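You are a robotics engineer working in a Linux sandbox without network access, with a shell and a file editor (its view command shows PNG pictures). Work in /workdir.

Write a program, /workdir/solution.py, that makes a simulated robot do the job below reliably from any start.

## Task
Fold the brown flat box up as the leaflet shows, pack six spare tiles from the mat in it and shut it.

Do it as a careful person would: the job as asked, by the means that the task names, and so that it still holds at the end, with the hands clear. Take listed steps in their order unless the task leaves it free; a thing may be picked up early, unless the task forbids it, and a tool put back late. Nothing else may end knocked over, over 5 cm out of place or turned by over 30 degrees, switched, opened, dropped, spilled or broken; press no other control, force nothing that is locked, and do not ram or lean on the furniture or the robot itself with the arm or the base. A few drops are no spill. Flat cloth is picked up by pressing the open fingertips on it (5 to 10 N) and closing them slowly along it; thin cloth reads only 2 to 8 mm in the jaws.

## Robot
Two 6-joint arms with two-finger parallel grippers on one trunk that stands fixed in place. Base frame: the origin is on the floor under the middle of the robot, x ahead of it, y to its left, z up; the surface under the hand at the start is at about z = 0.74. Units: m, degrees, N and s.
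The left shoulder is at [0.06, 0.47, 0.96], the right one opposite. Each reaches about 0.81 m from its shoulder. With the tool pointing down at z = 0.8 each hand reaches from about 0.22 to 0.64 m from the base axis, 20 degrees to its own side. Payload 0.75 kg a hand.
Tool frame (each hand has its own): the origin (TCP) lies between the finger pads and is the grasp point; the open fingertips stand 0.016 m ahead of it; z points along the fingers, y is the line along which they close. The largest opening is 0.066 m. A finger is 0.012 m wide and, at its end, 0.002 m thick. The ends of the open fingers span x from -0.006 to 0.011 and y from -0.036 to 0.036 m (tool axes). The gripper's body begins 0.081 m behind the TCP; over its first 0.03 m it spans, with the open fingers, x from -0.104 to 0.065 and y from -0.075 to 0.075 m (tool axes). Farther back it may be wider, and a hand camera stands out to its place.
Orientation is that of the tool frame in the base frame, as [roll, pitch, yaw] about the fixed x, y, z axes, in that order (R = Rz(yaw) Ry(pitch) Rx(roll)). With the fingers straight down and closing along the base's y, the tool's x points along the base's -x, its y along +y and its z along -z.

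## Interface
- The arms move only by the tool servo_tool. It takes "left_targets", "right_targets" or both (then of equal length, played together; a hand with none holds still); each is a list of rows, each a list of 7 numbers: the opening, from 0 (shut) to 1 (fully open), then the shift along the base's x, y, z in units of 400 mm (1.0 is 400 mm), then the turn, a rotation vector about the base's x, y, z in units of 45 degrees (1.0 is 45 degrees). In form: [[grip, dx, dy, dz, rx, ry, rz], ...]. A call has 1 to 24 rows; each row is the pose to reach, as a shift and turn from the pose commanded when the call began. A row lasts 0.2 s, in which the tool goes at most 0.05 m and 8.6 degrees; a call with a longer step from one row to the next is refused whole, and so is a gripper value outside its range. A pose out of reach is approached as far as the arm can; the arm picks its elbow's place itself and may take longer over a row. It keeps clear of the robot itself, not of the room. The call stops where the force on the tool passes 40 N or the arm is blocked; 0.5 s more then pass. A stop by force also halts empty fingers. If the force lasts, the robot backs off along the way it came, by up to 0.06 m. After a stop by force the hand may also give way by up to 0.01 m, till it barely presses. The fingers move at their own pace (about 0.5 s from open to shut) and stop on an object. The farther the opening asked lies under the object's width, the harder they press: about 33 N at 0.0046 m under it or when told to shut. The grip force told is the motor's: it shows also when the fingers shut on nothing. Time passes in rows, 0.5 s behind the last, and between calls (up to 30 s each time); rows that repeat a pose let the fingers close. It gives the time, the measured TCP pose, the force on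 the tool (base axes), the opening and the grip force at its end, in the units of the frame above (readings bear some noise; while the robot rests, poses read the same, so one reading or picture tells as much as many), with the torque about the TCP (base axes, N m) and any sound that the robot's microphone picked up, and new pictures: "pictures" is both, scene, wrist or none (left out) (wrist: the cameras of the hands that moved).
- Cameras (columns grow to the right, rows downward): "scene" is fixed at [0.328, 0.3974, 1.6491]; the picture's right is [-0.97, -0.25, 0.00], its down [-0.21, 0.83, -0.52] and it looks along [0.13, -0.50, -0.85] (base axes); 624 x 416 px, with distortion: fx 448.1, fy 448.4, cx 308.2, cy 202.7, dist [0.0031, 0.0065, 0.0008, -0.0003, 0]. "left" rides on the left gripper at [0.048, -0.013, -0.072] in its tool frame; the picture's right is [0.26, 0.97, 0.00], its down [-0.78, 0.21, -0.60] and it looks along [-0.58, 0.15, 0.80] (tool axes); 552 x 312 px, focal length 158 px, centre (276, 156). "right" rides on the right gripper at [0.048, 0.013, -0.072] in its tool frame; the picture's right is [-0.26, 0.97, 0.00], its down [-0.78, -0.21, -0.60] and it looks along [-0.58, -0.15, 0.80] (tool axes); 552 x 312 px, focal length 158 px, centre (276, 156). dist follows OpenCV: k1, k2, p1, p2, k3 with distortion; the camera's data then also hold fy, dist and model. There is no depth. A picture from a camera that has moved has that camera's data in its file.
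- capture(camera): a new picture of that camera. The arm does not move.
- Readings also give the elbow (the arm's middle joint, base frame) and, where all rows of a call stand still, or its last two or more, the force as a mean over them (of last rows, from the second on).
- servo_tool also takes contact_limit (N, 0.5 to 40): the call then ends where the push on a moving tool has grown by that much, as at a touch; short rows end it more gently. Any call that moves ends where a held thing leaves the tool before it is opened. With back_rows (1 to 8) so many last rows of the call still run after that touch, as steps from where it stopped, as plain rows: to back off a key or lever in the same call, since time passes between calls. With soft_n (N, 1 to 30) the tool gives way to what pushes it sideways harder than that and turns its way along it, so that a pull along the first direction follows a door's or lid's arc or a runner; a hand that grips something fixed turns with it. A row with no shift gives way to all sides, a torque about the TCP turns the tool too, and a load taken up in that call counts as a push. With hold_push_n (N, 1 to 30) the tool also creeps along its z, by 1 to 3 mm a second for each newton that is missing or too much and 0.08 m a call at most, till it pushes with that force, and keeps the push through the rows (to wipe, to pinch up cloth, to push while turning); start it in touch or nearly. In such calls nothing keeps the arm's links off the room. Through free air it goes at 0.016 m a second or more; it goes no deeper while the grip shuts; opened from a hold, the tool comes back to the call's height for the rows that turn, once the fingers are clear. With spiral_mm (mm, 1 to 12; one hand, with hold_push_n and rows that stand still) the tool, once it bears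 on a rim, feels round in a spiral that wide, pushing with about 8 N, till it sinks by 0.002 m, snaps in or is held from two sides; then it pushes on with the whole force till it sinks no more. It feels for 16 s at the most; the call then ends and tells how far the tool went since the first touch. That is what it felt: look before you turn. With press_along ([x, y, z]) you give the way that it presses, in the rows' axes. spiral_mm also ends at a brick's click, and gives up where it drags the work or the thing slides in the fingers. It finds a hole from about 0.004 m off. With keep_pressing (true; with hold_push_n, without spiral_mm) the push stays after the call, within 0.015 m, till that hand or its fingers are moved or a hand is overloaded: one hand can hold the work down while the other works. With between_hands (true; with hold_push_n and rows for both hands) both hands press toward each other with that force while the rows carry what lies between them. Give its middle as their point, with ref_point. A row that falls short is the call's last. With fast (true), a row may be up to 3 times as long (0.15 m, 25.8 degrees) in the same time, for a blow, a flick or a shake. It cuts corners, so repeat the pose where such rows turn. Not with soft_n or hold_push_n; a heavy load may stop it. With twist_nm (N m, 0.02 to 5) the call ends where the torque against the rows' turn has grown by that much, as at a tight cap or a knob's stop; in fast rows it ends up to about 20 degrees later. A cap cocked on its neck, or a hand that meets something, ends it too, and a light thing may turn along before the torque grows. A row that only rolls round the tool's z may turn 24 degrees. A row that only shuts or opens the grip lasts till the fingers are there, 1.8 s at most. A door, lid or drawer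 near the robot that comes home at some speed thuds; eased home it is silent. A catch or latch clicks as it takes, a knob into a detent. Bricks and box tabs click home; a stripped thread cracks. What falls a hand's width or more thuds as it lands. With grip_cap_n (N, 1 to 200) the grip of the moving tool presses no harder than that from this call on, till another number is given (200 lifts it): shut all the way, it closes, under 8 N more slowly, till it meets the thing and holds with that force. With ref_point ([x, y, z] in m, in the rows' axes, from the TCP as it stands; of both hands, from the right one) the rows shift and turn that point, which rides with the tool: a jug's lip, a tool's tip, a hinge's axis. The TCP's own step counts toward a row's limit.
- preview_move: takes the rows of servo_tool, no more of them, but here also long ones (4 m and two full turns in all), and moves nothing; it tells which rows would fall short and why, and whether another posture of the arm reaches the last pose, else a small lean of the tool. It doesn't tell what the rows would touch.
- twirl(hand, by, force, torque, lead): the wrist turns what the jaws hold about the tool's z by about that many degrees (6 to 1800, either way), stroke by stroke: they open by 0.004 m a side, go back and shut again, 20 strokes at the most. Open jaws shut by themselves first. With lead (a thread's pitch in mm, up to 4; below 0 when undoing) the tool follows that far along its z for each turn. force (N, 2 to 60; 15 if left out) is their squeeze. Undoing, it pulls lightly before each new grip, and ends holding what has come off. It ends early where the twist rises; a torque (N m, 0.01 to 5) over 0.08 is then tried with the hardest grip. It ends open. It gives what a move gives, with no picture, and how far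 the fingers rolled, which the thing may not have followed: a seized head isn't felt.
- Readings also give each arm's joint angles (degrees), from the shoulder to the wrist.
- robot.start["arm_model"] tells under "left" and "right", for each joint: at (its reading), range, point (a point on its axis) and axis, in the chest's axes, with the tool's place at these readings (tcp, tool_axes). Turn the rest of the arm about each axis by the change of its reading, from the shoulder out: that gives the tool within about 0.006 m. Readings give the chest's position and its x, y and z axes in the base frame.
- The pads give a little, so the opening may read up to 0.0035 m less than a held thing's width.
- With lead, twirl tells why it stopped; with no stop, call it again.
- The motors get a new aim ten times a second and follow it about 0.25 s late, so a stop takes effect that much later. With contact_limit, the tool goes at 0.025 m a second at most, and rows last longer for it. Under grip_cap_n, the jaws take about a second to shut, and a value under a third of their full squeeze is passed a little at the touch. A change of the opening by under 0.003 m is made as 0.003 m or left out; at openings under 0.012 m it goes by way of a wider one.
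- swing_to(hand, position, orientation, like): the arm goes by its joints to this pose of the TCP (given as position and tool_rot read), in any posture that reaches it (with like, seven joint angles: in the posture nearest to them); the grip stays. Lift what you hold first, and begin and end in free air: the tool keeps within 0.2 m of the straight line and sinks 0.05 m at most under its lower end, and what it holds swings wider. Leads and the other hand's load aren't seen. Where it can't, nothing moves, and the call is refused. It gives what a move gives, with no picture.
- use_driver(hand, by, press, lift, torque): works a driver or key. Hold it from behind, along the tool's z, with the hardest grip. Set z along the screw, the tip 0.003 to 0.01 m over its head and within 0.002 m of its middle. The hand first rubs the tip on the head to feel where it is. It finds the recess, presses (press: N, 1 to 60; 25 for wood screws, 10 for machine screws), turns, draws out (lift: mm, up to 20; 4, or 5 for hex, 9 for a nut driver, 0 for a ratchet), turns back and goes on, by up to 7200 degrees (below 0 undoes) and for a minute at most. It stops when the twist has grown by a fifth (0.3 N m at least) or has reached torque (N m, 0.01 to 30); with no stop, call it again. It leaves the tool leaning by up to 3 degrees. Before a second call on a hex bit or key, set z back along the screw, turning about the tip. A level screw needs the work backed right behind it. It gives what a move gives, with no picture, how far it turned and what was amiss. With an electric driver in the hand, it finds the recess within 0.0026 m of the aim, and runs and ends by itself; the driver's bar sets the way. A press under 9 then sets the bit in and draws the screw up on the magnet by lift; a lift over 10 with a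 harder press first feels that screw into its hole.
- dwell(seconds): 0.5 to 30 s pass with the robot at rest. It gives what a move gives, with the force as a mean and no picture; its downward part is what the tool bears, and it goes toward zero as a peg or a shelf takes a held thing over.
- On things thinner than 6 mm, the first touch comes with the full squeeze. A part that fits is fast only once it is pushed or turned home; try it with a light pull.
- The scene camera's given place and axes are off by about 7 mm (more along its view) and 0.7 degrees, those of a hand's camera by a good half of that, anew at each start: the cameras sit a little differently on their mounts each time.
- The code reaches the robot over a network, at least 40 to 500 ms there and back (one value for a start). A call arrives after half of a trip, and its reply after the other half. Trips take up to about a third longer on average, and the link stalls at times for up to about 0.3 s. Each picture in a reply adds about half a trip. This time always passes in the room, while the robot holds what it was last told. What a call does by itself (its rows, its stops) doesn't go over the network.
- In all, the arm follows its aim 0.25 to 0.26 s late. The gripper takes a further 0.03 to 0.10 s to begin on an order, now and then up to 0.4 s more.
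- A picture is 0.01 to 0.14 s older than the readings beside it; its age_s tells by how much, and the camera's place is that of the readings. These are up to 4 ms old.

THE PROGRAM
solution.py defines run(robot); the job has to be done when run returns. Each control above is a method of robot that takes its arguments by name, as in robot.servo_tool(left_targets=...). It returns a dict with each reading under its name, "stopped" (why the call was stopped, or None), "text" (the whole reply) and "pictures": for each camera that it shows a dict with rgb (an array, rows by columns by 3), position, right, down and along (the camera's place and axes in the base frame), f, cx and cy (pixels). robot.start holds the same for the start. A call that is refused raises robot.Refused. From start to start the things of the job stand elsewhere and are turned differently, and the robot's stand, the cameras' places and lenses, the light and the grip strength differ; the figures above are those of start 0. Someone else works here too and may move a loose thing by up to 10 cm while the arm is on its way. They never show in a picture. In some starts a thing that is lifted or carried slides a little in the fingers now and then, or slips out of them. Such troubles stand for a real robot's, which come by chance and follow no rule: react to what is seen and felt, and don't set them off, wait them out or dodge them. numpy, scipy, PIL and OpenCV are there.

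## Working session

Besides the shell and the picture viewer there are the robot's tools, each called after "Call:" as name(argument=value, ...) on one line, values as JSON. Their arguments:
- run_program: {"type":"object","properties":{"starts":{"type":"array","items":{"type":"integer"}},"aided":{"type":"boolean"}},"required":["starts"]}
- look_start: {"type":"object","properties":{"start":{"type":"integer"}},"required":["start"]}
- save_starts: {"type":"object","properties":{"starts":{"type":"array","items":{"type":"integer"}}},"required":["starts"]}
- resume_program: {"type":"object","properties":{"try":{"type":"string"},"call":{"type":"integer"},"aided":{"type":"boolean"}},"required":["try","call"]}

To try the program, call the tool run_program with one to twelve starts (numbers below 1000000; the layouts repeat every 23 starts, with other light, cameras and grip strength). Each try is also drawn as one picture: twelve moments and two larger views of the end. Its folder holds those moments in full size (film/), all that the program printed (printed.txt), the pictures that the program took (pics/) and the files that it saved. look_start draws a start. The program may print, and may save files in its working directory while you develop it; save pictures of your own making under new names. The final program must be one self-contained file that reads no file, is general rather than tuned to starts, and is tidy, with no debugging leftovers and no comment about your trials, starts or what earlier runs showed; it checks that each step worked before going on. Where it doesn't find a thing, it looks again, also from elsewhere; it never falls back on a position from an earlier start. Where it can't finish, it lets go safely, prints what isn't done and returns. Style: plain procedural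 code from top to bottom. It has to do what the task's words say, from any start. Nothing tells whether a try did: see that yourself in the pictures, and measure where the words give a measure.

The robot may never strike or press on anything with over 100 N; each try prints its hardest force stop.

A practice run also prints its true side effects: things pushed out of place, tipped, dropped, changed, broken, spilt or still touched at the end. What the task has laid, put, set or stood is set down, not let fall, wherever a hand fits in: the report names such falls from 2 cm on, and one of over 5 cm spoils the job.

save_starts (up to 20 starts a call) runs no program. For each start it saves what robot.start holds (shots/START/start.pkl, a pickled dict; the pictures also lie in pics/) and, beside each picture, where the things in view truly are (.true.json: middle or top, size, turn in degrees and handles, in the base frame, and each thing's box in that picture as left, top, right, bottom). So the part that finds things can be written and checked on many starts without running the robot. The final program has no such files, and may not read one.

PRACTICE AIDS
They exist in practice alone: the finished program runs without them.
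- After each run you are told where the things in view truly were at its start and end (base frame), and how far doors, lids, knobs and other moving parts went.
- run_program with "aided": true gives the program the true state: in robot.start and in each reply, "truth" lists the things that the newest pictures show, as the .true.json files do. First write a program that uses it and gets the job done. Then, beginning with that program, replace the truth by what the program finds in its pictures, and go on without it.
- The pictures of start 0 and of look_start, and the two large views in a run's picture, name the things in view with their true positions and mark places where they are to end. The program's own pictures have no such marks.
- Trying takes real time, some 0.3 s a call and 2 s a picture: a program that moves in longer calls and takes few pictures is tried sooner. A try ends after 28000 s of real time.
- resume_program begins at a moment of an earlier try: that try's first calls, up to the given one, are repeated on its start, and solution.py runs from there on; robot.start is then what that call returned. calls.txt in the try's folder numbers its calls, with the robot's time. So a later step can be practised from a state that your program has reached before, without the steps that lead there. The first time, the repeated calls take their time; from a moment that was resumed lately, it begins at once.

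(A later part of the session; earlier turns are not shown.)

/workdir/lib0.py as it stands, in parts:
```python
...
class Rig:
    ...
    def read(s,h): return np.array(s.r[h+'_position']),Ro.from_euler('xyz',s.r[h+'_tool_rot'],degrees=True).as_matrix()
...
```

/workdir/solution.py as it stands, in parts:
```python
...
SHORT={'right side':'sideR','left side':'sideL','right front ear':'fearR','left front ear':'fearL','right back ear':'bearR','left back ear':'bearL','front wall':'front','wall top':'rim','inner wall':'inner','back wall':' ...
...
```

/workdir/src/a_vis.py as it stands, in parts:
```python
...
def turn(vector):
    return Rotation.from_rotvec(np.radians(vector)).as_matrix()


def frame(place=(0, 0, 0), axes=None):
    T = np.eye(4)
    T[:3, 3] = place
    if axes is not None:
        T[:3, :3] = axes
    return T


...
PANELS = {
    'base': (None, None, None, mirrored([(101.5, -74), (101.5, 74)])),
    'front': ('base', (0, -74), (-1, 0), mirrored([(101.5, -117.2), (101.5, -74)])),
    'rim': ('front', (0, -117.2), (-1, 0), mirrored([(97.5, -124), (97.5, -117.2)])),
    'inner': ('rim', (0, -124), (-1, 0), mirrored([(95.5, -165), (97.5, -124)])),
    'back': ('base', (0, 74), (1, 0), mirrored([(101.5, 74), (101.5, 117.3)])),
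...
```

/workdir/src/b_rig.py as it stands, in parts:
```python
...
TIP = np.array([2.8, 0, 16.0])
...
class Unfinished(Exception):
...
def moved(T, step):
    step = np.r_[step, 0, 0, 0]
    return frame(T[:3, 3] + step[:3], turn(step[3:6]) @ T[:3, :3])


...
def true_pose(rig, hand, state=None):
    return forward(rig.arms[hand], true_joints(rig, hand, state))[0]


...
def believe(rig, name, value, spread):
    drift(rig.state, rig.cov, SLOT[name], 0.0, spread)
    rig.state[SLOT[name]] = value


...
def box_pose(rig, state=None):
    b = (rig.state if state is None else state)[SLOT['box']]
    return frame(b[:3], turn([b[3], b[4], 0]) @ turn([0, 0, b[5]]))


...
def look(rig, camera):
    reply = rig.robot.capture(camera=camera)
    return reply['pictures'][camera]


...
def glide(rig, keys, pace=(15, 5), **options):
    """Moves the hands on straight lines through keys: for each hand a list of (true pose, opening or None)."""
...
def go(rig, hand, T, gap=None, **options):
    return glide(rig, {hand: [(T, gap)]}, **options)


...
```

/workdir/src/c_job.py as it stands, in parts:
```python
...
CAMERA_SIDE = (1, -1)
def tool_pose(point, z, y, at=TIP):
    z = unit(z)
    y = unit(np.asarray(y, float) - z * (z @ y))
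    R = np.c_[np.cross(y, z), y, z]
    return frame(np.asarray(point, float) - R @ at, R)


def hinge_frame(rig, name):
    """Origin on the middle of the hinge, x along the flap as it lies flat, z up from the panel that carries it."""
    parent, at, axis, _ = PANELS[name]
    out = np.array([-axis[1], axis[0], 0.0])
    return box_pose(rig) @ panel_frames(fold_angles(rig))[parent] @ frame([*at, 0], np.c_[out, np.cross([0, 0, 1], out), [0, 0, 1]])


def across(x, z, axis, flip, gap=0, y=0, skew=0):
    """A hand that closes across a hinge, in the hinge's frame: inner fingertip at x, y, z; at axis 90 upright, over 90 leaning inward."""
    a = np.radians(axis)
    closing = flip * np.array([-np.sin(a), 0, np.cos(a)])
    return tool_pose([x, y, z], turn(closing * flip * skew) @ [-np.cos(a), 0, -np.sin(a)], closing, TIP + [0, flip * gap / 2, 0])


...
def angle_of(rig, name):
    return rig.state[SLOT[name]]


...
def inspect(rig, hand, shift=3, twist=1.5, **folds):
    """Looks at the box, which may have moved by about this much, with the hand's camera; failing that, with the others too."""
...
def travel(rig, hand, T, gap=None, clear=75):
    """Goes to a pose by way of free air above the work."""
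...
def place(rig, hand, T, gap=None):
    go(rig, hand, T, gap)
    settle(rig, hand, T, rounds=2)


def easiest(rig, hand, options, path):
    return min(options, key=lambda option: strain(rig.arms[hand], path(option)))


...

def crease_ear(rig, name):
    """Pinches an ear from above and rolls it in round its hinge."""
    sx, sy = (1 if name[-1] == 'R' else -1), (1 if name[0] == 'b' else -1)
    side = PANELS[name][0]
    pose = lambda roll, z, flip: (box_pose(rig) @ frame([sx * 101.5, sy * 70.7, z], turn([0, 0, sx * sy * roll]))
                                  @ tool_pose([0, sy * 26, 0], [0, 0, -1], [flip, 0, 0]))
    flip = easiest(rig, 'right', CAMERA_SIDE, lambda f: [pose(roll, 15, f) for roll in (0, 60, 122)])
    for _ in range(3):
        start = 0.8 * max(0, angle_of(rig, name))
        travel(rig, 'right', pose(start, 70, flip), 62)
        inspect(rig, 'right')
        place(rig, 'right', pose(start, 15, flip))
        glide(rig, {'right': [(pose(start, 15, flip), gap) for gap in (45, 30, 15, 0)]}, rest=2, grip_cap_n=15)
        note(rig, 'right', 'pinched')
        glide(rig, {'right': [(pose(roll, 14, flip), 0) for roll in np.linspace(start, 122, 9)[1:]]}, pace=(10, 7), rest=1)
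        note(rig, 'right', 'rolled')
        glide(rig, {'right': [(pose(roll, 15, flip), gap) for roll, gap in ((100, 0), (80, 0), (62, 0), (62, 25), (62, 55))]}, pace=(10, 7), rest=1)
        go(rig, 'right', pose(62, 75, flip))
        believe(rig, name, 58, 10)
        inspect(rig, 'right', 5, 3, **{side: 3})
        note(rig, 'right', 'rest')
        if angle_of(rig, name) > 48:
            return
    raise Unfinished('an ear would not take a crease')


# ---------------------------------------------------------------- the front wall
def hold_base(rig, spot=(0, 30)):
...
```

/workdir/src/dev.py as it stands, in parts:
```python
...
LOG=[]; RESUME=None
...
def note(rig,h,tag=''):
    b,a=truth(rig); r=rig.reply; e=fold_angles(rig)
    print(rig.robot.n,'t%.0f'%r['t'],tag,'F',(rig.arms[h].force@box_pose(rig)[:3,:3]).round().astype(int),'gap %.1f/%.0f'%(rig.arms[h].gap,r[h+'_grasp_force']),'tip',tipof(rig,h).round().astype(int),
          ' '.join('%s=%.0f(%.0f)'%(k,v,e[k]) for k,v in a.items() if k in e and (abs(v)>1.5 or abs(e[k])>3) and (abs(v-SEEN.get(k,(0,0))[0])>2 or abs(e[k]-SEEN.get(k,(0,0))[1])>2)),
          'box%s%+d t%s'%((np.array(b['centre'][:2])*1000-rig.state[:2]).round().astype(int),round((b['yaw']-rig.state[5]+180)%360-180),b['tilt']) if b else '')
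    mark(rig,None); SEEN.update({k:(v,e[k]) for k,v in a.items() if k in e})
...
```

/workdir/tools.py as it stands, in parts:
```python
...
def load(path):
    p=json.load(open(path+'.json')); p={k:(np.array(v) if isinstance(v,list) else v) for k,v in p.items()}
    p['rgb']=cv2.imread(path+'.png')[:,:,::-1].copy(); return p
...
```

```bash
cd /workdir; cat src/d_tiles.py src/dev.py exp.py; cat mk.sh fits.py sheet.py
```

```text
# ---------------------------------------------------------------- tiles
TILE = (45.0, 18.0)
MAT_TOP = 8.0
SLOTS = [(x, y) for y in (-17, 41) for x in (53, 0, -53)]


def redness(picture):
    """About 0.45 on tiles, -0.3 on the mat and 0 elsewhere; then where the picture is not hidden by the robot."""
    L = np.log(cv2.GaussianBlur(picture['rgb'].astype(np.float32), (0, 0), 0.8) + 12)
    red, clear = L[..., 0] - 1.5 * L[..., 1] + 0.5 * L[..., 2], prepare(picture)[..., 3]
    return np.dstack([red - np.median(red[clear > 0]), clear])


def from_above(rig, camera, picture, image, xs, ys, height):
    """The image laid on a level grid: rows go along x, columns along y."""
    X, Y = np.meshgrid(xs, ys, indexing='ij')
    local = apply(np.linalg.inv(camera_pose(rig, camera)), np.dstack([X, Y, np.full(X.shape, TABLE + height)]))
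    pixels = np.where(local[..., 2:] > 20, np.clip(project(picture, local), -9, 9999), -9)
    return cv2.remap(image, pixels.astype(np.float32), None, cv2.INTER_LINEAR)


def square_kernel(yaw, step):
    axis = np.arange(-int(40 / step), int(40 / step) + 1) * step
    X, Y = np.meshgrid(axis, axis, indexing='ij')
    c, s = np.cos(np.radians(yaw)), np.sin(np.radians(yaw))
    out = np.maximum(np.abs(c * X + s * Y), np.abs(c * Y - s * X)) - TILE[0] / 2
    inside, ring = np.clip(-out / 2, 0, 1) * (0.3 + np.exp(out / 5)), np.clip(out / 2, 0, 1) * np.clip((6 - out) / 2, 0, 1)
    return (inside / inside.sum() - 0.6 * ring / ring.sum()).astype(np.float32)


def find_tiles(rig, camera, picture, middle, reach, step=1.5):
    """The tiles in a square of the table, as (x, y, yaw, height of what they lie on)."""
    image, found = redness(picture), []
    xs, ys = (c + np.arange(-reach - 40, reach + 40, step) for c in middle[:2])
    yaws = np.arange(0, 90, 5.0)
    for level in (MAT_TOP, THICK / 2):
        top, foot = (from_above(rig, camera, picture, image, xs, ys, level + z) for z in (TILE[1], 0))
        red = [np.where(v[..., 1] > 0.5, np.clip((v[..., 0] - 0.08) / 0.2, 0, 1), 0.4) for v in (top, foot)]
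        solid = np.minimum(*red).astype(np.float32)
        green = cv2.blur((foot[..., 0] * foot[..., 1] < -0.13).astype(np.float32), (int(80 / step),) * 2)
        scores = np.array([cv2.filter2D(solid, -1, square_kernel(yaw, step)) for yaw in yaws])
        best = cv2.GaussianBlur(scores.max(0), (0, 0), 0.7)
        while best.max() > 0.5:
            i, j = np.unravel_index(best.argmax(), best.shape)
            best[np.hypot(*np.meshgrid(xs - xs[i], ys - ys[j], indexing='ij')) < 41] = 0
            yaw = np.degrees(np.angle(np.exp(20 * scores[:, i, j] + 4j * np.radians(yaws)).sum())) / 4
            if (green[i, j] > 0.12) == (level == MAT_TOP) and all(np.hypot(xs[i] - t[0], ys[j] - t[1]) > 30 for t in found):
                found.append(np.array([xs[i], ys[j], yaw, level]))
    return found


def tile_frame(tile, quarter=0):
    return frame([tile[0], tile[1], TABLE + tile[3]], turn([0, 0, tile[2] + 90 * quarter]))


def nearest_tile(rig, hand, spot, reach, packed=()):
    """Looks with the hand's camera for the loose tile nearest to a spot."""
    tiles = find_tiles(rig, hand, look(rig, hand), spot, reach, 1 if reach < 150 else 2)
    tiles = [t for t in tiles if all(np.hypot(*(t - slot_place(rig, slot))[:2]) > 22 for slot in packed)]
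    return min(tiles, key=lambda t: np.hypot(*(t[:2] - spot[:2])), default=None)


def slot_place(rig, slot):
    return np.array([*apply(box_pose(rig), [*slot, 0])[:2], rig.state[SLOT['box'][5]], THICK])


def park(rig, hand):
    travel(rig, hand, frame([300, 290, 950] if hand == 'left' else [300, -400, 930], DOWN), FULL_GAP)


def carry_tile(rig, hand, tile, goal, quarters, packed):
    """Takes a tile and sets it down at goal(), turned by one of these quarter turns. False if the tile was not found or was lost."""
    arm, up = rig.arms[hand], [0, 0, 60]
    grip = lambda pitch: tool_pose([0, 0, 6], turn([0, pitch, 0]) @ [0, 0, -1], [0, 1, 0])
    path = lambda a, b, pitch: [moved(tile_frame(spot, quarter) @ grip(pitch), up) for spot, quarter in ((tile, a), (goal(), b))]
    for _ in range(3):
        for pitch in (0, 14, 28):
            a, b = easiest(rig, hand, [(a, b) for a in range(4) for b in quarters], lambda ab: path(*ab, pitch))
            if strain(arm, path(a, b, pitch)) < 0.6:
                break
        travel(rig, hand, path(a, b, pitch)[0], FULL_GAP, clear=60)
        seen = nearest_tile(rig, hand, tile, 130, packed)
        if seen is None:
            return False
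        seen[2] = tile[2] + (seen[2] - tile[2] + 45) % 90 - 45
        tile, off = seen, np.hypot(*(seen - tile)[:2])
        if off < 25:
            break
    above, over = path(a, b, pitch)
    place(rig, hand, moved(above, [0, 0, -35]))
    go(rig, hand, moved(above, -np.array(up)), pace=(8, 4))
    go(rig, hand, aimed_pose(rig, hand), 0, rest=4, grip_cap_n=25)
    note(rig, hand, 'gripped')
    if abs(arm.gap - TILE[0]) > 5 or not glide(rig, {hand: [(above, 0), (over, 0)]}, pace=(15, 6)) or abs(arm.gap - TILE[0]) > 5:
        let_go(rig, hand, FULL_GAP, 60 if true_pose(rig, hand)[2, 3] < TABLE + 60 else 0)
        return False
    place(rig, hand, moved(path(a, b, pitch)[1], [0, 0, -12]))
    go(rig, hand, moved(path(a, b, pitch)[1], [0, 0, -62]), pace=(7, 4), rest=1)
    note(rig, hand, 'lowered')
    go(rig, hand, aimed_pose(rig, hand), TILE[0] + 7, rest=3)
    go(rig, hand, moved(aimed_pose(rig, hand), [0, 0, 70]), pace=(10, 4))
    return True


def pack_tiles(rig):
    """The left hand brings each tile from the mat to where the right hand reaches it; the right hand lays it in the box."""
    packed, ferry = [], np.array([350, -55, 25, 0.0])
    for _ in range(14):
        if len(packed) == len(SLOTS):
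            return
        slot = SLOTS[len(packed)]
        tile = nearest_tile(rig, 'left', ferry, 380, packed)
        if tile is None:
            break
        if np.hypot(*(tile[:2] - rig.arms['right'].points[1][:2])) > 570:
            park(rig, 'right')
            carried = carry_tile(rig, 'left', tile, lambda: ferry, range(4), packed)
            park(rig, 'left')
            if not carried:
                continue
            tile = ferry
        if carry_tile(rig, 'right', tile, lambda: slot_place(rig, slot), (0, 2), packed):
            inspect(rig, 'right')
            laid = nearest_tile(rig, 'right', slot_place(rig, slot), 40, packed)
            tilenote(rig, laid, slot)
            if laid is not None and np.hypot(*(laid - slot_place(rig, slot))[:2]) < 10:
                packed.append(slot)
    raise Unfinished('only %d tiles are in the box' % len(packed))


# ---- dev
import pickle
np.set_printoptions(precision=1,suppress=True,linewidth=170)
LOG=[]; RESUME=None
SHORT={'right side':'sideR','left side':'sideL','right front ear':'fearR','left front ear':'fearL','right back ear':'bearR','left back ear':'bearL','front wall':'front','wall top':'rim','inner wall':'inner','back wall':'back','lid':'lid','lid flap':'tuck','right lid wing':'wingR','left lid wing':'wingL'}
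def truth(rig):
    T={t['name'].replace('brown flat box','').strip():t for t in rig.reply.get('truth',[])}
    return T.get(''),{SHORT.get(k,k):t['now'] for k,t in T.items() if 'now' in t}
def cheat(rig,s=2):
    b,a=truth(rig)
    believe(rig,'box',[b['centre'][0]*1000,b['centre'][1]*1000,740,0,0,b['yaw']],[s,s,.2,.03,.03,s/3])
def tipof(rig,h,s=0):
    return apply(np.linalg.inv(box_pose(rig))@true_pose(rig,h),TIP+[0,s*rig.arms[h].gap/2,0])
def show(rig,h,tag=''):
    b,a=truth(rig); r=rig.reply
    print(rig.robot.n,tag,'F',rig.arms[h].force@box_pose(rig)[:3,:3],'gap %.1f/%.0f'%(rig.arms[h].gap,r[h+'_grasp_force']),'tips',tipof(rig,h,1),tipof(rig,h,-1),
          ' '.join('%s=%.0f'%(k,v) for k,v in a.items() if abs(v)>.6),
          ('box',(np.array(b['centre'])*1000-rig.state[:3]).round().tolist(),round((b['yaw']-rig.state[5]+180)%360-180),b['tilt']) if b else '')
class Spy:
    def __init__(s,robot): s.r=robot; s.start=robot.start; s.n=0; s.Refused=robot.Refused; s.rig=None
    def __getattr__(s,name):
        def f(**k):
            r=getattr(s.r,name)(**k); s.n+=1
            ex=[l for l in r['text'].split('\n') if not l.startswith(('left_','right_','chest','t:','left joints','right joints','stops so'))]
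            if ex and name!='capture': print('  call',s.n,' | '.join(ex)[:260])
            g=s.rig
            LOG.append(dict(n=s.n,name=name,k=k,r=r,state=g.state.copy(),cov=g.cov.astype(np.float32) if r.get('pictures') else None,arms={h:dict(command=a.command,aim=a.aim,lag=a.lag,trail=a.trail.copy(),grip=a.grip) for h,a in g.arms.items()}))
            return r
        return f
def observe(rig,cam,least=.35):
    p=look(rig,cam); rig.reply={**rig.reply,'truth':LOG[-1]['r'].get('truth',[])}; f=see_box(rig,cam,p,least); LOG[-1]['after']=rig.state.copy(); LOG[-1]['fit']=f and (f['used'],f['quality'])
    LOG[-1]['truth']=truth(rig)
    if FIX:
        b,a=truth(rig)
        for k,v in a.items():
            if k in SLOT and abs(v-rig.state[SLOT[k]])>7 and rig.cov[SLOT[k],SLOT[k]]>.05: print('   FIX',rig.robot.n,k,round(v),round(rig.state[SLOT[k]])); believe(rig,k,v,3)
        if b and (np.linalg.norm(np.array(b['centre'][:2])*1000-rig.state[:2])>12 or abs((b['yaw']-rig.state[5]+180)%360-180)>5): print('   FIX box',rig.robot.n); cheat(rig); return True
    return f
FIX=True
def run(robot):
    spy=Spy(robot)
    if RESUME:
        import glob
        rig=pickle.load(open(glob.glob('/workdir/runs/%s*/mark%d.pkl'%RESUME)[0],'rb')); rig.robot=spy; spy.n=RESUME[1]
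    else: rig=set_up(spy)
    spy.rig=rig
    try: experiment(rig)
    except Unfinished as e: print('UNFINISHED',e)
    finally: mark(rig,'end'); pickle.dump((robot.start,LOG,rig.state,rig.cov),open('log.pkl','wb'))
def lean(azim,tilt,roll=0): return turn([0,0,azim])@turn([0,-tilt,0])@DOWN@turn([0,0,roll])
def pose(point,z,y,at=TIP):
    z=unit(z); y=unit(np.asarray(y,float)-z*(z@y)); R=np.c_[np.cross(y,z),y,z]
    return frame(np.asarray(point,float)-R@at,R)
def hinge(rig,name):
    """frame: origin on the hinge's middle, x out along the flap when flat, z up, in the world"""
    parent,at,axis,_=PANELS[name]; out=np.array([-axis[1],axis[0],0.])
    return box_pose(rig)@panel_frames(fold_angles(rig))[parent]@frame([*at,0],np.c_[out,np.cross([0,0,1],out),[0,0,1]])
def hp(x,z,axis,flip,gap=0,y=0):
    """hand in hinge frame; axis = angle of the hand's back from the flat flap's direction; tip at gap/2 toward the inside"""
    a=np.radians(axis); return pose([x,y,z],[-np.cos(a),0,-np.sin(a)],flip*np.array([-np.sin(a),0,np.cos(a)]),TIP+[0,flip*gap/2,0])
def mark(rig,tag=''):
    r=rig.robot; rig.robot=None; pickle.dump(rig,open('mark%d.pkl'%r.n,'wb')); rig.robot=r; tag is None or print('MARK',r.n,tag)
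def note(rig,h,tag=''):
    b,a=truth(rig); r=rig.reply; e=fold_angles(rig)
    print(rig.robot.n,'t%.0f'%r['t'],tag,'F',(rig.arms[h].force@box_pose(rig)[:3,:3]).round().astype(int),'gap %.1f/%.0f'%(rig.arms[h].gap,r[h+'_grasp_force']),'tip',tipof(rig,h).round().astype(int),
          ' '.join('%s=%.0f(%.0f)'%(k,v,e[k]) for k,v in a.items() if k in e and (abs(v)>1.5 or abs(e[k])>3) and (abs(v-SEEN.get(k,(0,0))[0])>2 or abs(e[k]-SEEN.get(k,(0,0))[1])>2)),
          'box%s%+d t%s'%((np.array(b['centre'][:2])*1000-rig.state[:2]).round().astype(int),round((b['yaw']-rig.state[5]+180)%360-180),b['tilt']) if b else '')
    mark(rig,None); SEEN.update({k:(v,e[k]) for k,v in a.items() if k in e})
SEEN={}
def begin(rig):
    cheat(rig)
    for k in HANDS: see_fingers(rig,k,rig.robot.start['pictures'][k])
    swing(rig,'left',frame([300,300,1000],DOWN))
def tilenote(rig,laid,slot):
    B=np.linalg.inv(box_pose(rig)); T=[apply(B,np.array(t['centre'])*1000).round().astype(int).tolist() for t in LOG[-1]['r'].get('truth',[]) if 'tile' in t['name']]
    print(rig.robot.n,'slot',slot,'seen',None if laid is None else apply(B,[*laid[:2],0])[:2].round(),'true',[t for t in T if abs(t[0])<110 and abs(t[1])<80]); mark(rig,None)
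RESUME=('047',679)
def experiment(rig):
    move_box(rig,(370,-195,216))
    h='right'; arm=rig.arms[h]
    grips=[tool_pose([-101.5,-25,26],turn([a,0,0])@[0,0,-1],[f,0,0]) for a in (24,32,40) for f in (1,-1)]
    G=easiest(rig,'left',grips,lambda G:[box_pose(rig)@G]); print([round(strain(rig.arms['left'],[box_pose(rig)@G]),2) for G in grips])
    pol=lambda r,a,c=(0,0): (c[0]+r*np.cos(np.radians(a)),c[1]+r*np.sin(np.radians(a)))
    def P(xz,axis,st,gap=0): return hinge_frame(rig,'back')@across(*xz,axis,st[0],-gap,y=st[2],skew=st[1])
    opts=[(f,s,0) for s in (0,20,-20) for f in (1,-1)]
    st=easiest(rig,h,opts,lambda s:[P(pol(182,a+5),90+.82*a,s) for a in (0,55)]+[P(pol(165,20),58,s),P(pol(120,180,(0,43)),90,s)])
    print(st)
    travel(rig,h,P((181,70),90,st),60); inspect(rig,h); note(rig,h,'seen')
    travel(rig,'left',moved(box_pose(rig)@G,[0,0,55]),50); inspect(rig,'left')
    place(rig,'left',box_pose(rig)@G)
    glide(rig,{'left':[(box_pose(rig)@G,g) for g in (35,20,0)]},rest=2,grip_cap_n=30)
    go(rig,'left',true_pose(rig,'left'),push={'left':([0,0,-9],TIP)},rest=1); note(rig,'left','held')
    inspect(rig,h)
    place(rig,h,P(pol(182,5),90,st))
    glide(rig,{h:[(P(pol(182,5),90,st),g) for g in (35,20,0)]},rest=2,grip_cap_n=12); note(rig,h,'pinch')
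    for a in (14,28,42,55):
        go(rig,h,P(pol(182,a+5),90+.82*a,st),0,pace=(8,4)); note(rig,h,'lift%d'%a)
    glide(rig,{h:[(P(pol(182,a+5),90+.82*a,st),g) for a,g in ((40,0),(25,0),(25,25),(25,50))]},pace=(8,4),rest=2); note(rig,h,'open')
    go(rig,h,P(pol(188,47),100,st),pace=(10,4))
    believe(rig,'back',25,5); inspect(rig,h,3,1,lid=4,tuck=4); note(rig,h,'rest')
    b=angle_of(rig,'back')
    glide(rig,{h:[(P(pol(225,b+15),70,st),0),(P(pol(215,b-8),58,st),0),(P(pol(168,b-6),58,st),0)]},pace=(10,4)); note(rig,h,'under')
    for a in (40,60,75,88):
        go(rig,h,P(pol(165,a-1),58,st),0,pace=(8,4)); note(rig,h,'back%d'%a)
    for a in (15,30,45):
        go(rig,h,P(pol(121,88+a,(0,43.2)),58+a/2.5,st),0,pace=(8,4)); look(rig,'left'); note(rig,h,'lid%d'%a)
cd /workdir; cat src/[a-z]_*.py src/dev.py ${1:-exp.py} > solution.py; python3 -c "import solution"
import sys,glob,pickle,types
from dbg import *
def openrun(r):
    run=sorted(glob.glob('runs/%03d_*'%int(r)))[-1] if r!='l' else sorted(glob.glob('runs/*'))[-1]
    if '/' in str(r): run=r
    st,L,s,c=pickle.load(open(run+'/log.pkl','rb'))
    if 'arm_model' not in st or 'pictures' not in st or len(st['pictures'])<3:
        rig=pickle.load(open(sorted(glob.glob(run+'/mark*.pkl'))[0],'rb'))
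    else: rig=set_up(types.SimpleNamespace(start=st))
    r=st
    for e in L:
        if 'left_position' in e['r']: r=e['r']
        e['prev']=r
    return rig,L
def restore(rig,e,after=False):
    take_reply(rig,e['prev']); rig.state=e['after' if after and 'after' in e else 'state'].copy()
    if e['cov'] is not None: rig.cov=e['cov'].astype(float)
if __name__=='__main__':
    rig,L=openrun(sys.argv[1]); want=[int(a) for a in sys.argv[2:]]; o=[]
    caps=[e for e in L if e['r'].get('pictures')]
    if not want: print([(e['n'],list(e['r']['pictures'])[0][0],e.get('fit') and '%d/%.2f'%e['fit']) for e in caps])
    for e in caps:
        if e['n'] in want:
            restore(rig,e,True)
            for cam,p in e['r']['pictures'].items():
                sc=1.5 if len(want)<=4 else 1
                im=draw(p,np.linalg.inv(camera_pose(rig,cam))@box_pose(rig),fold_angles(rig),sc)
                im=cv2.resize(im,(int(552*sc),int(312*sc)),interpolation=cv2.INTER_AREA); cv2.putText(im,'%d %s'%(e['n'],e.get('fit') and '%d/%.2f'%e['fit']),(3,18),0,.6,(0,0,255),2); o.append(im)
    if o: grid(o,2 if len(want)<=4 else 3)
import sys,glob,cv2,numpy as np
run=sorted(glob.glob('runs/%03d_*'%int(sys.argv[1])))[-1] if sys.argv[1]!='l' else sorted(glob.glob('runs/*'))[-1]
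pat=sys.argv[2] if len(sys.argv)>2 else '*'
lo=int(sys.argv[3]) if len(sys.argv)>3 else 1; hi=int(sys.argv[4]) if len(sys.argv)>4 else 9999
f=[x for x in sorted(glob.glob(run+'/pics/*_%s.png'%pat),key=lambda x:int(x.split('/')[-1].split('_')[0])) if lo<=int(x.split('/')[-1].split('_')[0])<=hi][:12]
o=[]
for x in f:
    im=cv2.imread(x); im=cv2.resize(im,(552,312)) if im.shape[0]==312 else cv2.copyMakeBorder(cv2.resize(im,(468,312),interpolation=cv2.INTER_AREA),0,0,42,42,0)
    cv2.putText(im,x.split('/')[-1][:-4],(3,18),0,.6,(255,0,0),2); o.append(im)
while len(o)%3: o.append(o[0]*0)
cv2.imwrite('v/a.png',np.vstack([np.hstack(o[i:i+3]) for i in range(0,len(o),3)])); print(run,len(f))
```

```bash
cd /workdir; cat runs/049*/printed.txt | cut -c1-220; ls runs/049*/ runs/049*/film | head -60; ls start0 start0/pics
```

```text
690 t1397 moved F [ 0  0 -4] gap 62.3/0 tip [98 -1 70] sideR=89(88) fearR=90(90) bearR=59(59) rim=91(90) inner=88(89) front=89(90) wingR=88(88) box[-1  2]+0 t0
[np.float64(32.69), np.float64(145.96), np.float64(60.0), np.float64(1.29), np.float64(2.57), np.float64(0.6)]
(1, 0, 0)
694 t1405 seen F [ 5 -3  1] gap 59.3/0 tip [  0 258  72] tuck=84(90) wingL=88(90) bearL=58(58) sideL=89(90) box[-1 -2]+0 t0
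703 t1420 held F [ 0  4 14] gap 2.1/24 tip [-101  -23   34] fearL=90(90) box[-4  3]+1 t0
708 t1429 pinch F [-3  4  0] gap 2.3/12 tip [  4 257  16] tuck=91(90) box[-1  2]-1 t0
709 t1431 lift14 F [-3  4 -2] gap 2.3/12 tip [  3 249  57] tuck=86(90) lid=10(0) box[-1  2]+0 t0
710 t1433 lift28 F [-4  2 -3] gap 2.3/12 tip [  2 228  97] tuck=79(90) lid=28(0) box[-1  3]+0 t0
711 t1435 lift42 F [-6  1 -5] gap 2.3/12 tip [  1 196 128] tuck=71(90) lid=45(0) box[-2  3]-1 t1
712 t1437 lift55 F [ 3  0 -5] gap 2.3/12 tip [  1 162 153] tuck=66(90) lid=58(0) box[-5  4]-3 t4
713 t1442 open F [ 3 -1  2] gap 50.4/0 tip [  0 232  91] tuck=78(90) lid=23(0) box[-2  3]-1 t0
   FIX 715 lid 23 15
715 t1444 rest F [ 0  0 -3] gap 50.4/0 tip [  4 202 139] tuck=78(85) lid=23(23) box[-4  1]-1 t0
717 t1451 under F [-4  8  1] gap 0.0/19 tip [ -1 255   1]  box[-4  1]-1 t0
718 t1455 back40 F [-5  4 -2] gap 0.0/18 tip [  0 205 102] lid=44(23) box[-4  1]-1 t0
719 t1458 back60 F [-4  4 -1] gap 0.0/19 tip [ -1 161 141] lid=63(23) box[-4  2]-1 t0
720 t1460 back75 F [-5  2  0] gap 0.0/19 tip [  0 120 158] tuck=84(85) lid=25(23) back=-0(4) box[-5  2]-1 t0
721 t1462 back88 F [-6  2  0] gap 0.0/19 tip [ -1  83 165]  box[-5  2]-1 t0
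723 t1464 lid15 F [-5  1 -1] gap 0.0/18 tip [ -1  48 162]  box[-5  2]-1 t0
725 t1466 lid30 F [-5  1  0] gap 0.0/19 tip [ -1  18 152]  box[-5  2]-1 t0
727 t1468 lid45 F [0 0 2] gap 0.0/19 tip [  0  -8 133]  box[-5  2]-1 t0
MARK 727 end
runs/049_start14/:
calls.txt
film
film.png
log.pkl
mark690.pkl
mark694.pkl
mark703.pkl
mark708.pkl
mark709.pkl
mark710.pkl
mark711.pkl
mark712.pkl
mark713.pkl
mark715.pkl
mark717.pkl
mark718.pkl
mark719.pkl
mark720.pkl
mark721.pkl
mark723.pkl
mark725.pkl
mark727.pkl
pics
printed.txt
solution.py

runs/049_start14/film:
00_1285s.png
01_1285s.png
02_1353s.png
03_1353s.png
04_1353s.png
05_1353s.png
06_1429s.png
07_1429s.png
08_1429s.png
09_1429s.png
10_1469s.png
11_1469s.png
start0:
pics

start0/pics:
000_left.json
000_left.png
000_right.json
000_right.png
000_scene.json
000_scene.png
```

View /workdir/start0/pics/000_scene.png

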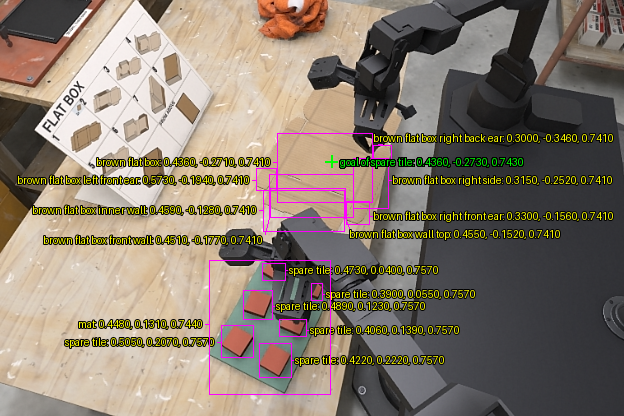

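View /workdir/runs/049_start14/film.png

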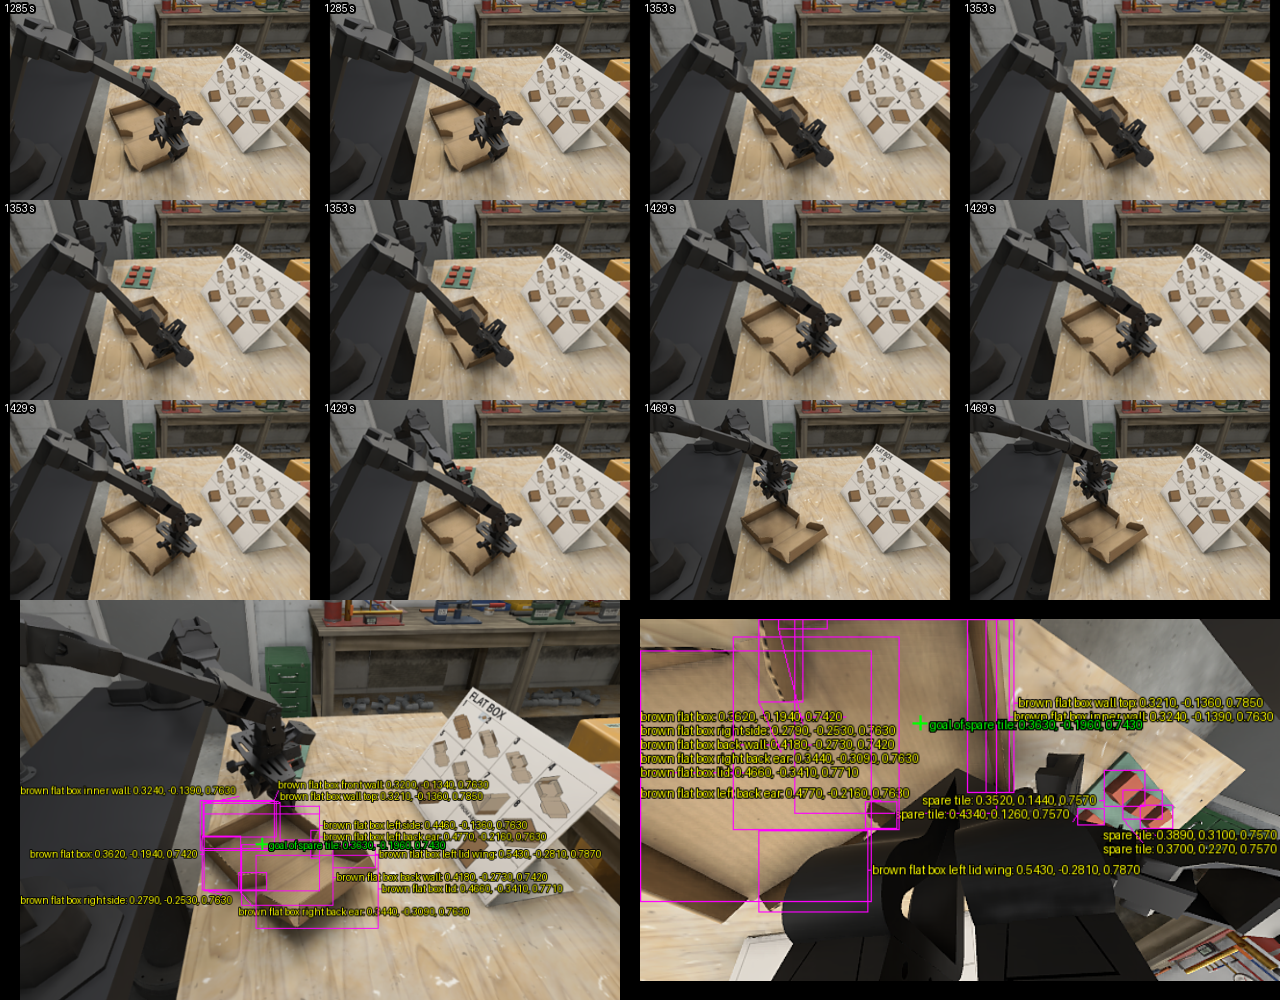

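```bash
cd /workdir; python3 -c "
import pickle,glob
from solution import *
st,L,s,c=pickle.load(open(glob.glob('runs/049*/log.pkl')[0],'rb'))
for e in L:
    if e['n']>=707:
        T={t['name'].replace('brown flat box','').strip():t for t in e['r'].get('truth',[])}
        print(e['n'],{SHORT.get(k,k):t['now'] for k,t in T.items() if 'now' in t and SHORT.get(k,k) in('back','lid','bearL','bearR','sideL','sideR')}, T.get('',{}).get('tilt'))
print(L[-1]['r']['truth'])
"; grep -n -i "back wall" runs/049*/*.txt | head
```

```text
707 {'sideL': 89.1, 'lid': -0.0, 'bearL': 57.5} 0
708 {'sideL': 89.1, 'lid': 0.1, 'bearL': 57.5} 0
709 {'sideL': 89.1, 'lid': 9.5, 'bearL': 57.5} 0
710 {'sideL': 89.1, 'lid': 27.7, 'bearL': 57.6} 0
711 {'sideL': 89.1, 'lid': 45.3, 'bearL': 57.8} 1
712 {'sideL': 89.1, 'lid': 58.2, 'bearL': 58.1} 4
713 {'sideL': 89.2, 'lid': 23.0, 'bearL': 58.2} 0
714 {'sideL': 89.2, 'bearL': 58.2, 'lid': 23.0} 0
715 {'sideL': 89.2, 'bearL': 58.2, 'lid': 23.0} 0
716 {'sideL': 89.2, 'bearL': 58.2, 'lid': 23.0} 0
717 {'sideL': 89.2, 'lid': 23.0, 'bearL': 58.2} 0
718 {'sideL': 89.1, 'lid': 44.3, 'bearL': 58.2} 0
719 {'sideL': 89.1, 'lid': 63.3, 'bearL': 58.3} 0
720 {'sideL': 89.1, 'bearL': 58.3, 'lid': 25.1, 'back': -0.0} 0
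721 {'sideL': 89.1, 'bearL': 58.3, 'back': -0.0, 'lid': 25.1, 'bearR': 59.1} 0
722 {'sideL': 89.1, 'bearL': 58.3, 'back': -0.0, 'bearR': 59.1, 'lid': 25.1, 'sideR': 89.1} 0
723 {'sideL': 89.1, 'bearL': 58.3, 'back': -0.0, 'bearR': 59.1, 'lid': 25.1, 'sideR': 89.1} 0
724 {'sideL': 89.1, 'bearL': 58.3, 'back': -0.0, 'bearR': 59.1, 'sideR': 89.1, 'lid': 25.1} 0
725 {'sideL': 89.1, 'bearL': 58.3, 'back': -0.0, 'bearR': 59.1, 'sideR': 89.1, 'lid': 25.1} 0
726 {'sideL': 89.1, 'bearL': 58.3, 'sideR': 89.1, 'back': -0.0, 'bearR': 59.1, 'lid': 25.1} 0
727 {'sideL': 89.1, 'bearL': 58.3, 'sideR': 89.1, 'back': -0.0, 'bearR': 59.1, 'lid': 25.1} 0
[{'name': 'brown flat box', 'centre': [0.362, -0.194, 0.742], 'size': [0.203, 0.148, 0.003], 'yaw': -145.0, 'tilt': 0, 'foot_top_z': [0.74, 0.743]}, {'name': 'spare tile', 'centre': [0.389, 0.31, 0.757], 'size': [0.045, 0.045, 0.018], 'yaw': 162.0, 'tilt': 0, 'foot_top_z': [0.748, 0.766]}, {'name': 'brown flat box inside', 'top': [0.363, -0.196, 0.743], 'size': [0.176, 0.111], 'yaw': -145.0}, {'name': 'spare tile', 'centre': [0.452, 0.209, 0.757], 'size': [0.045, 0.045, 0.018], 'yaw': 170.0, 'tilt': 0, 'foot_top_z': [0.748, 0.766]}, {'name': 'spare tile', 'centre': [0.37, 0.227, 0.757], 'size': [0.045, 0.045, 0.018], 'yaw': 175.0, 'tilt': 0, 'foot_top_z': [0.748, 0.766]}, {'name': 'spare tile', 'centre': [0.471, 0.292, 0.757], 'size': [0.045, 0.045, 0.018], 'yaw': 172.0, 'tilt': 0, 'foot_top_z': [0.748, 0.766]}, {'name': 'brown flat box left side', 'centre': [0.446, -0.136, 0.763], 'moves': 'turns', 'axis': [0.58, -0.82, 0.0], 'pivot': [0.445, -0.136, 0.741], 'now': 89.1, 'shut_open': [90.0, 0.0]}, {'name': 'brown flat box wall top', 'centre': [0.321, -0.136, 0.785], 'moves': 'turns', 'axis': [0.82, 0.58, 0.0], 'pivot': [0.319, -0.133, 0.785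], 'now': 90.7, 'shut_open': [90.0, 0.0]}, {'name': 'brown flat box inner wall', 'centre': [0.324, -0.139, 0.763], 'handles': [[0.324, -0.14, 0.75]], 'moves': 'turns', 'axis': [0.82, 0.58, 0.0], 'pivot': [0.323, -0.139, 0.785], 'now': 88.4, 'shut_open': [90.0, 0.0]}, {'name': 'brown flat box front wall', 'centre': [0.32, -0.134, 0.763], 'moves': 'turns', 'axis': [0.82, 0.58, 0.0], 'pivot': [0.32, -0.134, 0.742], 'now': 89.3, 'shut_open': [90.0, 0.0]}, {'name': 'brown flat box left back ear', 'centre': [0.477, -0.216, 0.763], 'handles': [[0.47, -0.233, 0.755]], 'moves': 'turns', 'axis': [-0.01, -0.01, -1.0], 'pivot': [0.486, -0.193, 0.764], 'now': 58.3, 'shut_open': [90.0, 0.0]}, {'name': 'brown flat box right side', 'centre': [0.279, -0.253, 0.763], 'moves': 'turns', 'axis': [-0.58, 0.82, 0.0], 'pivot': [0.28, -0.253, 0.742], 'now': 89.1, 'shut_open': [90.0, 0.0]}, {'name': 'brown flat box back wall', 'centre': [0.418, -0.273, 0.742], 'moves': 'turns', 'axis': [-0.82, -0.58, 0.0], 'pivot': [0.405, -0.255, 0.742], 'now': -0.0, 'shut_open': [90.0, 0.0]}, {'name': 'brown flat box right back ear', 'centre': [0.344, -0.309, 0.763], 'handles': [[0.362, -0.308, 0.759]], 'moves': 'turns', 'axis': [-0.01, -0.01, 1.0], 'pivot': [0.32, -0.311, 0.764], 'now': 59.1, 'shut_open': [90.0, 0.0]}, {'name': 'brown flat box left lid wing', 'centre': [0.543, -0.281, 0.787], 'handles': [[0.546, -0.285, 0.801]], 'moves': 'turns', 'axis': [0.52, -0.74, 0.42], 'pivot': [0.545, -0.285, 0.771], 'now': 88.5, 'shut_open': [90.0, 0.0]}, {'name': 'brown flat box lid', 'centre': [0.466, -0.341, 0.771], 'moves': 'turns', 'axis': [-0.82, -0.58, 0.0], 'pivot': [0.43, -0.29, 0.741], 'now': 25.1, 'shut_open': [90.0, 0.0]}]
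```

```bash
cd /workdir; python3 - <<'E'
import re
s=open('src/c_job.py').read()
a=s.index('def crease_ear'); b=s.index('# ---------------------------------------------------------------- the front wall')
s=s[:a]+'''def crease_ear(rig, name, wanted=86):
    """Pinches an ear from above near its end and rolls it in so far that it comes to rest square to its side."""
    sx, sy = (1 if name[-1] == 'R' else -1), (1 if name[0] == 'b' else -1)
    side, top = PANELS[name][0], 163
    pose = lambda roll, z, flip: (box_pose(rig) @ frame([sx * 101.5, sy * 70.7, z], turn([0, 0, sx * sy * roll]))
                                  @ tool_pose([0, sy * 39, 0], [0, 0, -1], [flip, 0, 0]))
    for _ in range(3):
        start = max(0, angle_of(rig, name))
        flip = easiest(rig, 'right', CAMERA_SIDE, lambda f: [pose(roll, 25, f) for roll in np.linspace(start, top, 5)])
        travel(rig, 'right', pose(start, 70, flip), 50)
        inspect(rig, 'right')
        place(rig, 'right', pose(start, 25, flip))
        glide(rig, {'right': [(pose(start, 25, flip), gap) for gap in (30, 15, 0)]}, rest=2, grip_cap_n=25)
        note(rig, 'right', 'pinched')
        glide(rig, {'right': [(pose(roll, 25, flip), 0) for roll in np.linspace(start, top, 12)[1:]]}, pace=(10, 7), rest=1)
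        look(rig, 'right'); note(rig, 'right', 'rolled')
        glide(rig, {'right': [(pose(roll, 25, flip), gap) for roll, gap in ((145, 0), (125, 0), (105, 0), (88, 0), (88, 25), (88, 50))]}, pace=(10, 7), rest=1)
        go(rig, 'right', pose(88, 75, flip))
        believe(rig, name, 82, 8)
        inspect(rig, 'right', 5, 3, **{side: 3})
        note(rig, 'right', 'rest')
        if angle_of(rig, name) > wanted - 6:
            return
    raise Unfinished('an ear would not take a crease')


'''+s[b:]
open('src/c_job.py','w').write(s)
E
cat > exp.py <<'E'
RESUME=('049',690)
def experiment(rig):
    for n in ('bearR','bearL'): crease_ear(rig,n)
    h='right'; arm=rig.arms[h]
    G=tool_pose([-101.5,-25,26],turn([40,0,0])@[0,0,-1],[-1,0,0])
    pol=lambda r,a,c=(0,0): (c[0]+r*np.cos(np.radians(a)),c[1]+r*np.sin(np.radians(a)))
    def P(xz,axis,st,gap=0): return hinge_frame(rig,'back')@across(*xz,axis,st[0],-gap,y=st[2],skew=st[1])
    st=(1,0,0)
    travel(rig,h,P((181,70),90,st),60); inspect(rig,h); note(rig,h,'seen')
    travel(rig,'left',moved(box_pose(rig)@G,[0,0,55]),50); inspect(rig,'left')
    place(rig,'left',box_pose(rig)@G)
    glide(rig,{'left':[(box_pose(rig)@G,g) for g in (35,20,0)]},rest=2,grip_cap_n=30)
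    go(rig,'left',true_pose(rig,'left'),push={'left':([0,0,-9],TIP)},rest=1); note(rig,'left','held')
    inspect(rig,h)
    place(rig,h,P(pol(182,5),90,st))
    glide(rig,{h:[(P(pol(182,5),90,st),g) for g in (35,20,0)]},rest=2,grip_cap_n=12); note(rig,h,'pinch')
    for a in (14,28,42,55):
        go(rig,h,P(pol(182,a+5),90+.82*a,st),0,pace=(8,4)); look2(rig); note(rig,h,'lift%d'%a)
    glide(rig,{h:[(P(pol(182,a+5),90+.82*a,st),g) for a,g in ((40,0),(25,0),(25,25),(25,50))]},pace=(8,4),rest=2); note(rig,h,'open')
    go(rig,h,P(pol(188,47),100,st),pace=(10,4))
    believe(rig,'back',25,5); inspect(rig,h,3,1,lid=4,tuck=4); note(rig,h,'rest')
E
cat >> src/dev.py <<'E'
def look2(rig,cam='scene'):
    look(rig,cam); rig.reply={**rig.reply,'truth':LOG[-1]['r'].get('truth',[])}
E
sh mk.sh
```

```text
(no output)
```

Call:
resume_program(try="049", call=690, aided=true)

```text
refused: try: one of 038_start14, 039_start14, 040_start14, 041_start14, 042_start14, 043_start14, 044_start14, 045_start14, 046_start14, 047_start14, 048_start14, 049_start14
```

Call:
resume_program(try="049_start14", call=690, aided=true)

```text
start 14: the program ran to its end; ended at 1513 s after 65 calls; force stops 0; side effects: none; picture: runs/050_start14/film.png
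truly, at the start (base frame, m): brown flat box middle [0.416, -0.17, 0.741], turned -175.0 degrees; spare tile middle [0.389, 0.31, 0.757], turned 162.0 degrees; brown flat box inside top [0.416, -0.172, 0.743], turned -175.0 degrees; spare tile middle [0.434, 0.126, 0.757], turned 165.0 degrees; spare tile middle [0.352, 0.144, 0.757], turned 163.0 degrees; spare tile middle [0.452, 0.209, 0.757], turned 170.0 degrees; spare tile middle [0.37, 0.227, 0.757], turned 175.0 degrees; spare tile middle [0.471, 0.292, 0.757], turned 172.0 degrees; mat middle [0.411, 0.218, 0.744], turned 168.0 degrees; brown flat box right front ear middle [0.285, -0.084, 0.741], turned to -0.0 degrees (shut 90.0, open 0.0); brown flat box right side middle [0.293, -0.181, 0.741], turned to 0.0 degrees (shut 90.0, open 0.0); brown flat box wall top middle [0.405, -0.05, 0.741], turned to -0.0 degrees (shut 90.0, open 0.0); brown flat box front wall middle [0.407, -0.075, 0.741], turned to -0.0 degrees (shut 90.0, open 0.0); brown flat box inner wall middle [0.403, -0.026, 0.741], turned to 0.0 degrees (shut 90.0, open 0.0); brown flat box right back ear middle [0.302, -0.276, 0.741], turned to 0.0 degrees (shut 90.0, open 0.0); brown flat box back wall middle [0.424, -0.265, 0.741], turned to -0.0 degrees (shut 90.0, open 0.0)
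truly, at the end (base frame, m): brown flat box middle [0.251, -0.213, 0.741], turned -90.0 degrees; spare tile middle [0.389, 0.31, 0.757], turned 162.0 degrees; brown flat box inside top [0.252, -0.213, 0.743], turned -90.0 degrees; spare tile middle [0.434, 0.126, 0.757], turned 165.0 degrees; spare tile middle [0.352, 0.144, 0.757], turned 163.0 degrees; spare tile middle [0.452, 0.209, 0.757], turned 170.0 degrees; spare tile middle [0.37, 0.227, 0.757], turned 175.0 degrees; spare tile middle [0.471, 0.292, 0.757], turned 172.0 degrees; brown flat box left side middle [0.251, -0.111, 0.763], turned to 89.2 degrees (shut 90.0, open 0.0); brown flat box lid flap middle [0.499, -0.214, 0.8], turned to 83.8 degrees (shut 90.0, open 0.0); brown flat box wall top middle [0.179, -0.213, 0.785], turned to 90.6 degrees (shut 90.0, open 0.0); brown flat box inner wall middle [0.183, -0.213, 0.763], turned to 88.4 degrees (shut 90.0, open 0.0); brown flat box left back ear middle [0.323, -0.136, 0.763], turned to 87.0 degrees (shut 90.0, open 0.0); brown flat box front wall middle [0.176, -0.213, 0.763], turned to 89.3 degrees (shut 90.0, open 0.0); brown flat box lid middle [0.434, -0.214, 0.767], turned to -0.6 degrees (shut 90.0, open 0.0); brown flat box left lid wing middle [0.433, -0.116, 0.784], turned to 88.5 degrees (shut 90.0, open 0.0)
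truly, parts that move: brown flat box right front ear turns from 90 (shut) to 0 (open) degrees: -0 at the start, -0 to 89.5 on the way, 89.5 at the end; brown flat box right side turns from 90 (shut) to 0 (open) degrees: 0 at the start, 0 to 90.2 on the way, 90.2 at the end; brown flat box wall top turns from 90 (shut) to 0 (open) degrees: -0 at the start, -0 to 90.7 on the way, 90.6 at the end; brown flat box front wall turns from 90 (shut) to 0 (open) degrees: -0 at the start, -0 to 90.4 on the way, 89.3 at the end; brown flat box inner wall turns from 90 (shut) to 0 (open) degrees: 0 at the start, 0 to 88.4 on the way, 88.4 at the end; brown flat box right back ear turns from 90 (shut) to 0 (open) degrees: 0 at the start, 0 to 158.1 on the way, 87.2 at the end; brown flat box back wall turns from 90 (shut) to 0 (open) degrees: -0 at the start, -0.1 to 0.8 on the way, -0 at the end; brown flat box right lid wing turns from 90 (shut) to 0 (open) degrees: 88.2 at the start, 88.1 to 88.2 on the way, 88.1 at the end
pinched F [-4  0 -1] gap 2.1/24 tip [69 91 25] bearR=59(59) sideR=89(88) wingR=88(88) bearL=58(58) inner=88(89) rim=91(90) box[0 1]+1 t0
701 t1417 rolled F [-4  0  1] gap 2.1/24 tip [88 34 25] bearR=114(59) front=89(90) box[-103   -2]+49 t0
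   FIX 704 bearR 51 82
   FIX box 704
704 t1424 rest F [ 0  0 -3] gap 49.9/0 tip [ 82 103  74] bearR=51(51) tuck=84(90) box[0 0]+0 t0
710 t1432 pinched F [-2  3  0] gap 2.1/24 tip [71 96 26] sideR=90(93) box[-2  1]+0 t0
713 t1438 rolled F [-3  3  0] gap 1.8/24 tip [89 34 26] bearR=158(51) box[-8 -4]+5 t0
716 t1445 rest F [ 0  0 -3] gap 49.9/0 tip [62 76 74] bearR=87(89) sideR=90(95) box[ 1 -1]+0 t0
721 t1453 pinched F [-1  4  4] gap 2.1/24 tip [-67  91  24] sideL=89(90) wingL=88(90) box[0 1]+0 t0
724 t1460 rolled F [4 1 1] gap 2.5/24 tip [-88  37  24] bearL=156(58) box[-1  3]+0 t1
727 t1466 rest F [ 1  0 -4] gap 49.9/0 tip [-61  71  73] bearL=87(89) sideL=89(92) box[ 2 -1]+1 t0
732 t1473 seen F [ 1 -1 -2] gap 60.0/0 tip [  0 250  69]  box[-2  1]+0 t0
  call 737 left hand out of reach, approached as far as the arm can: row 2 (row 2: the arm would meet the robot's body; short by 0.007 m and 0.0 degrees)
  call 738 left hand out of reach, approached as far as the arm can: row 1 (row 1: the arm would meet the robot's body; short by 0.019 m and 1.0 degrees)
  call 739 left hand out of reach, approached as far as the arm can: row 1 (row 1: the arm would meet the robot's body; short by 0.017 m and 1.0 degrees)
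  call 740 left hand out of reach, approached as far as the arm can: row 1 (row 1: the arm would meet the robot's body; short by 0.012 m and 1.0 degrees)
  call 741 left hand out of reach, approached as far as the arm can: row 1 (row 1: the arm would meet the robot's body; short by 0.022 m and 2.0 degrees)
741 t1488 held F [-3  1  3] gap 0.0/19 tip [-98 -24  64]  box[-1  3]+0 t0
744 t1494 pinch F [1 0 3] gap 2.3/13 tip [  0 257  17] tuck=90(90) box[ 0 -1]+1 t0
746 t1496 lift14 F [-2  6 -1] gap 2.3/13 tip [  2 248  59] lid=5(0) box[-1 -1]+0 t2
748 t1499 lift28 F [-3  7 -1] gap 2.3/13 tip [  2 230 102] tuck=85(90) lid=12(0) box[-2 -1]+0 t3
750 t1502 lift42 F [-3  6 -1] gap 2.3/12 tip [  1 201 136] tuck=82(90) box[-3 -1]+0 t2
752 t1504 lift55 F [-2  6 -1] gap 2.3/13 tip [  0 168 161] tuck=79(90) box[-3 -1]+0 t1
753 t1510 open F [ 3 -3  0] gap 50.4/0 tip [  1 231  92] tuck=84(90) box[-2  0]+0 t0
   FIX 755 tuck 84 91
755 t1512 rest F [ 1 -2 -3] gap 50.4/0 tip [ -1 202 136] tuck=84(84) lid=-1(-4) box[-1  2]+0 t0
MARK 755 end
```

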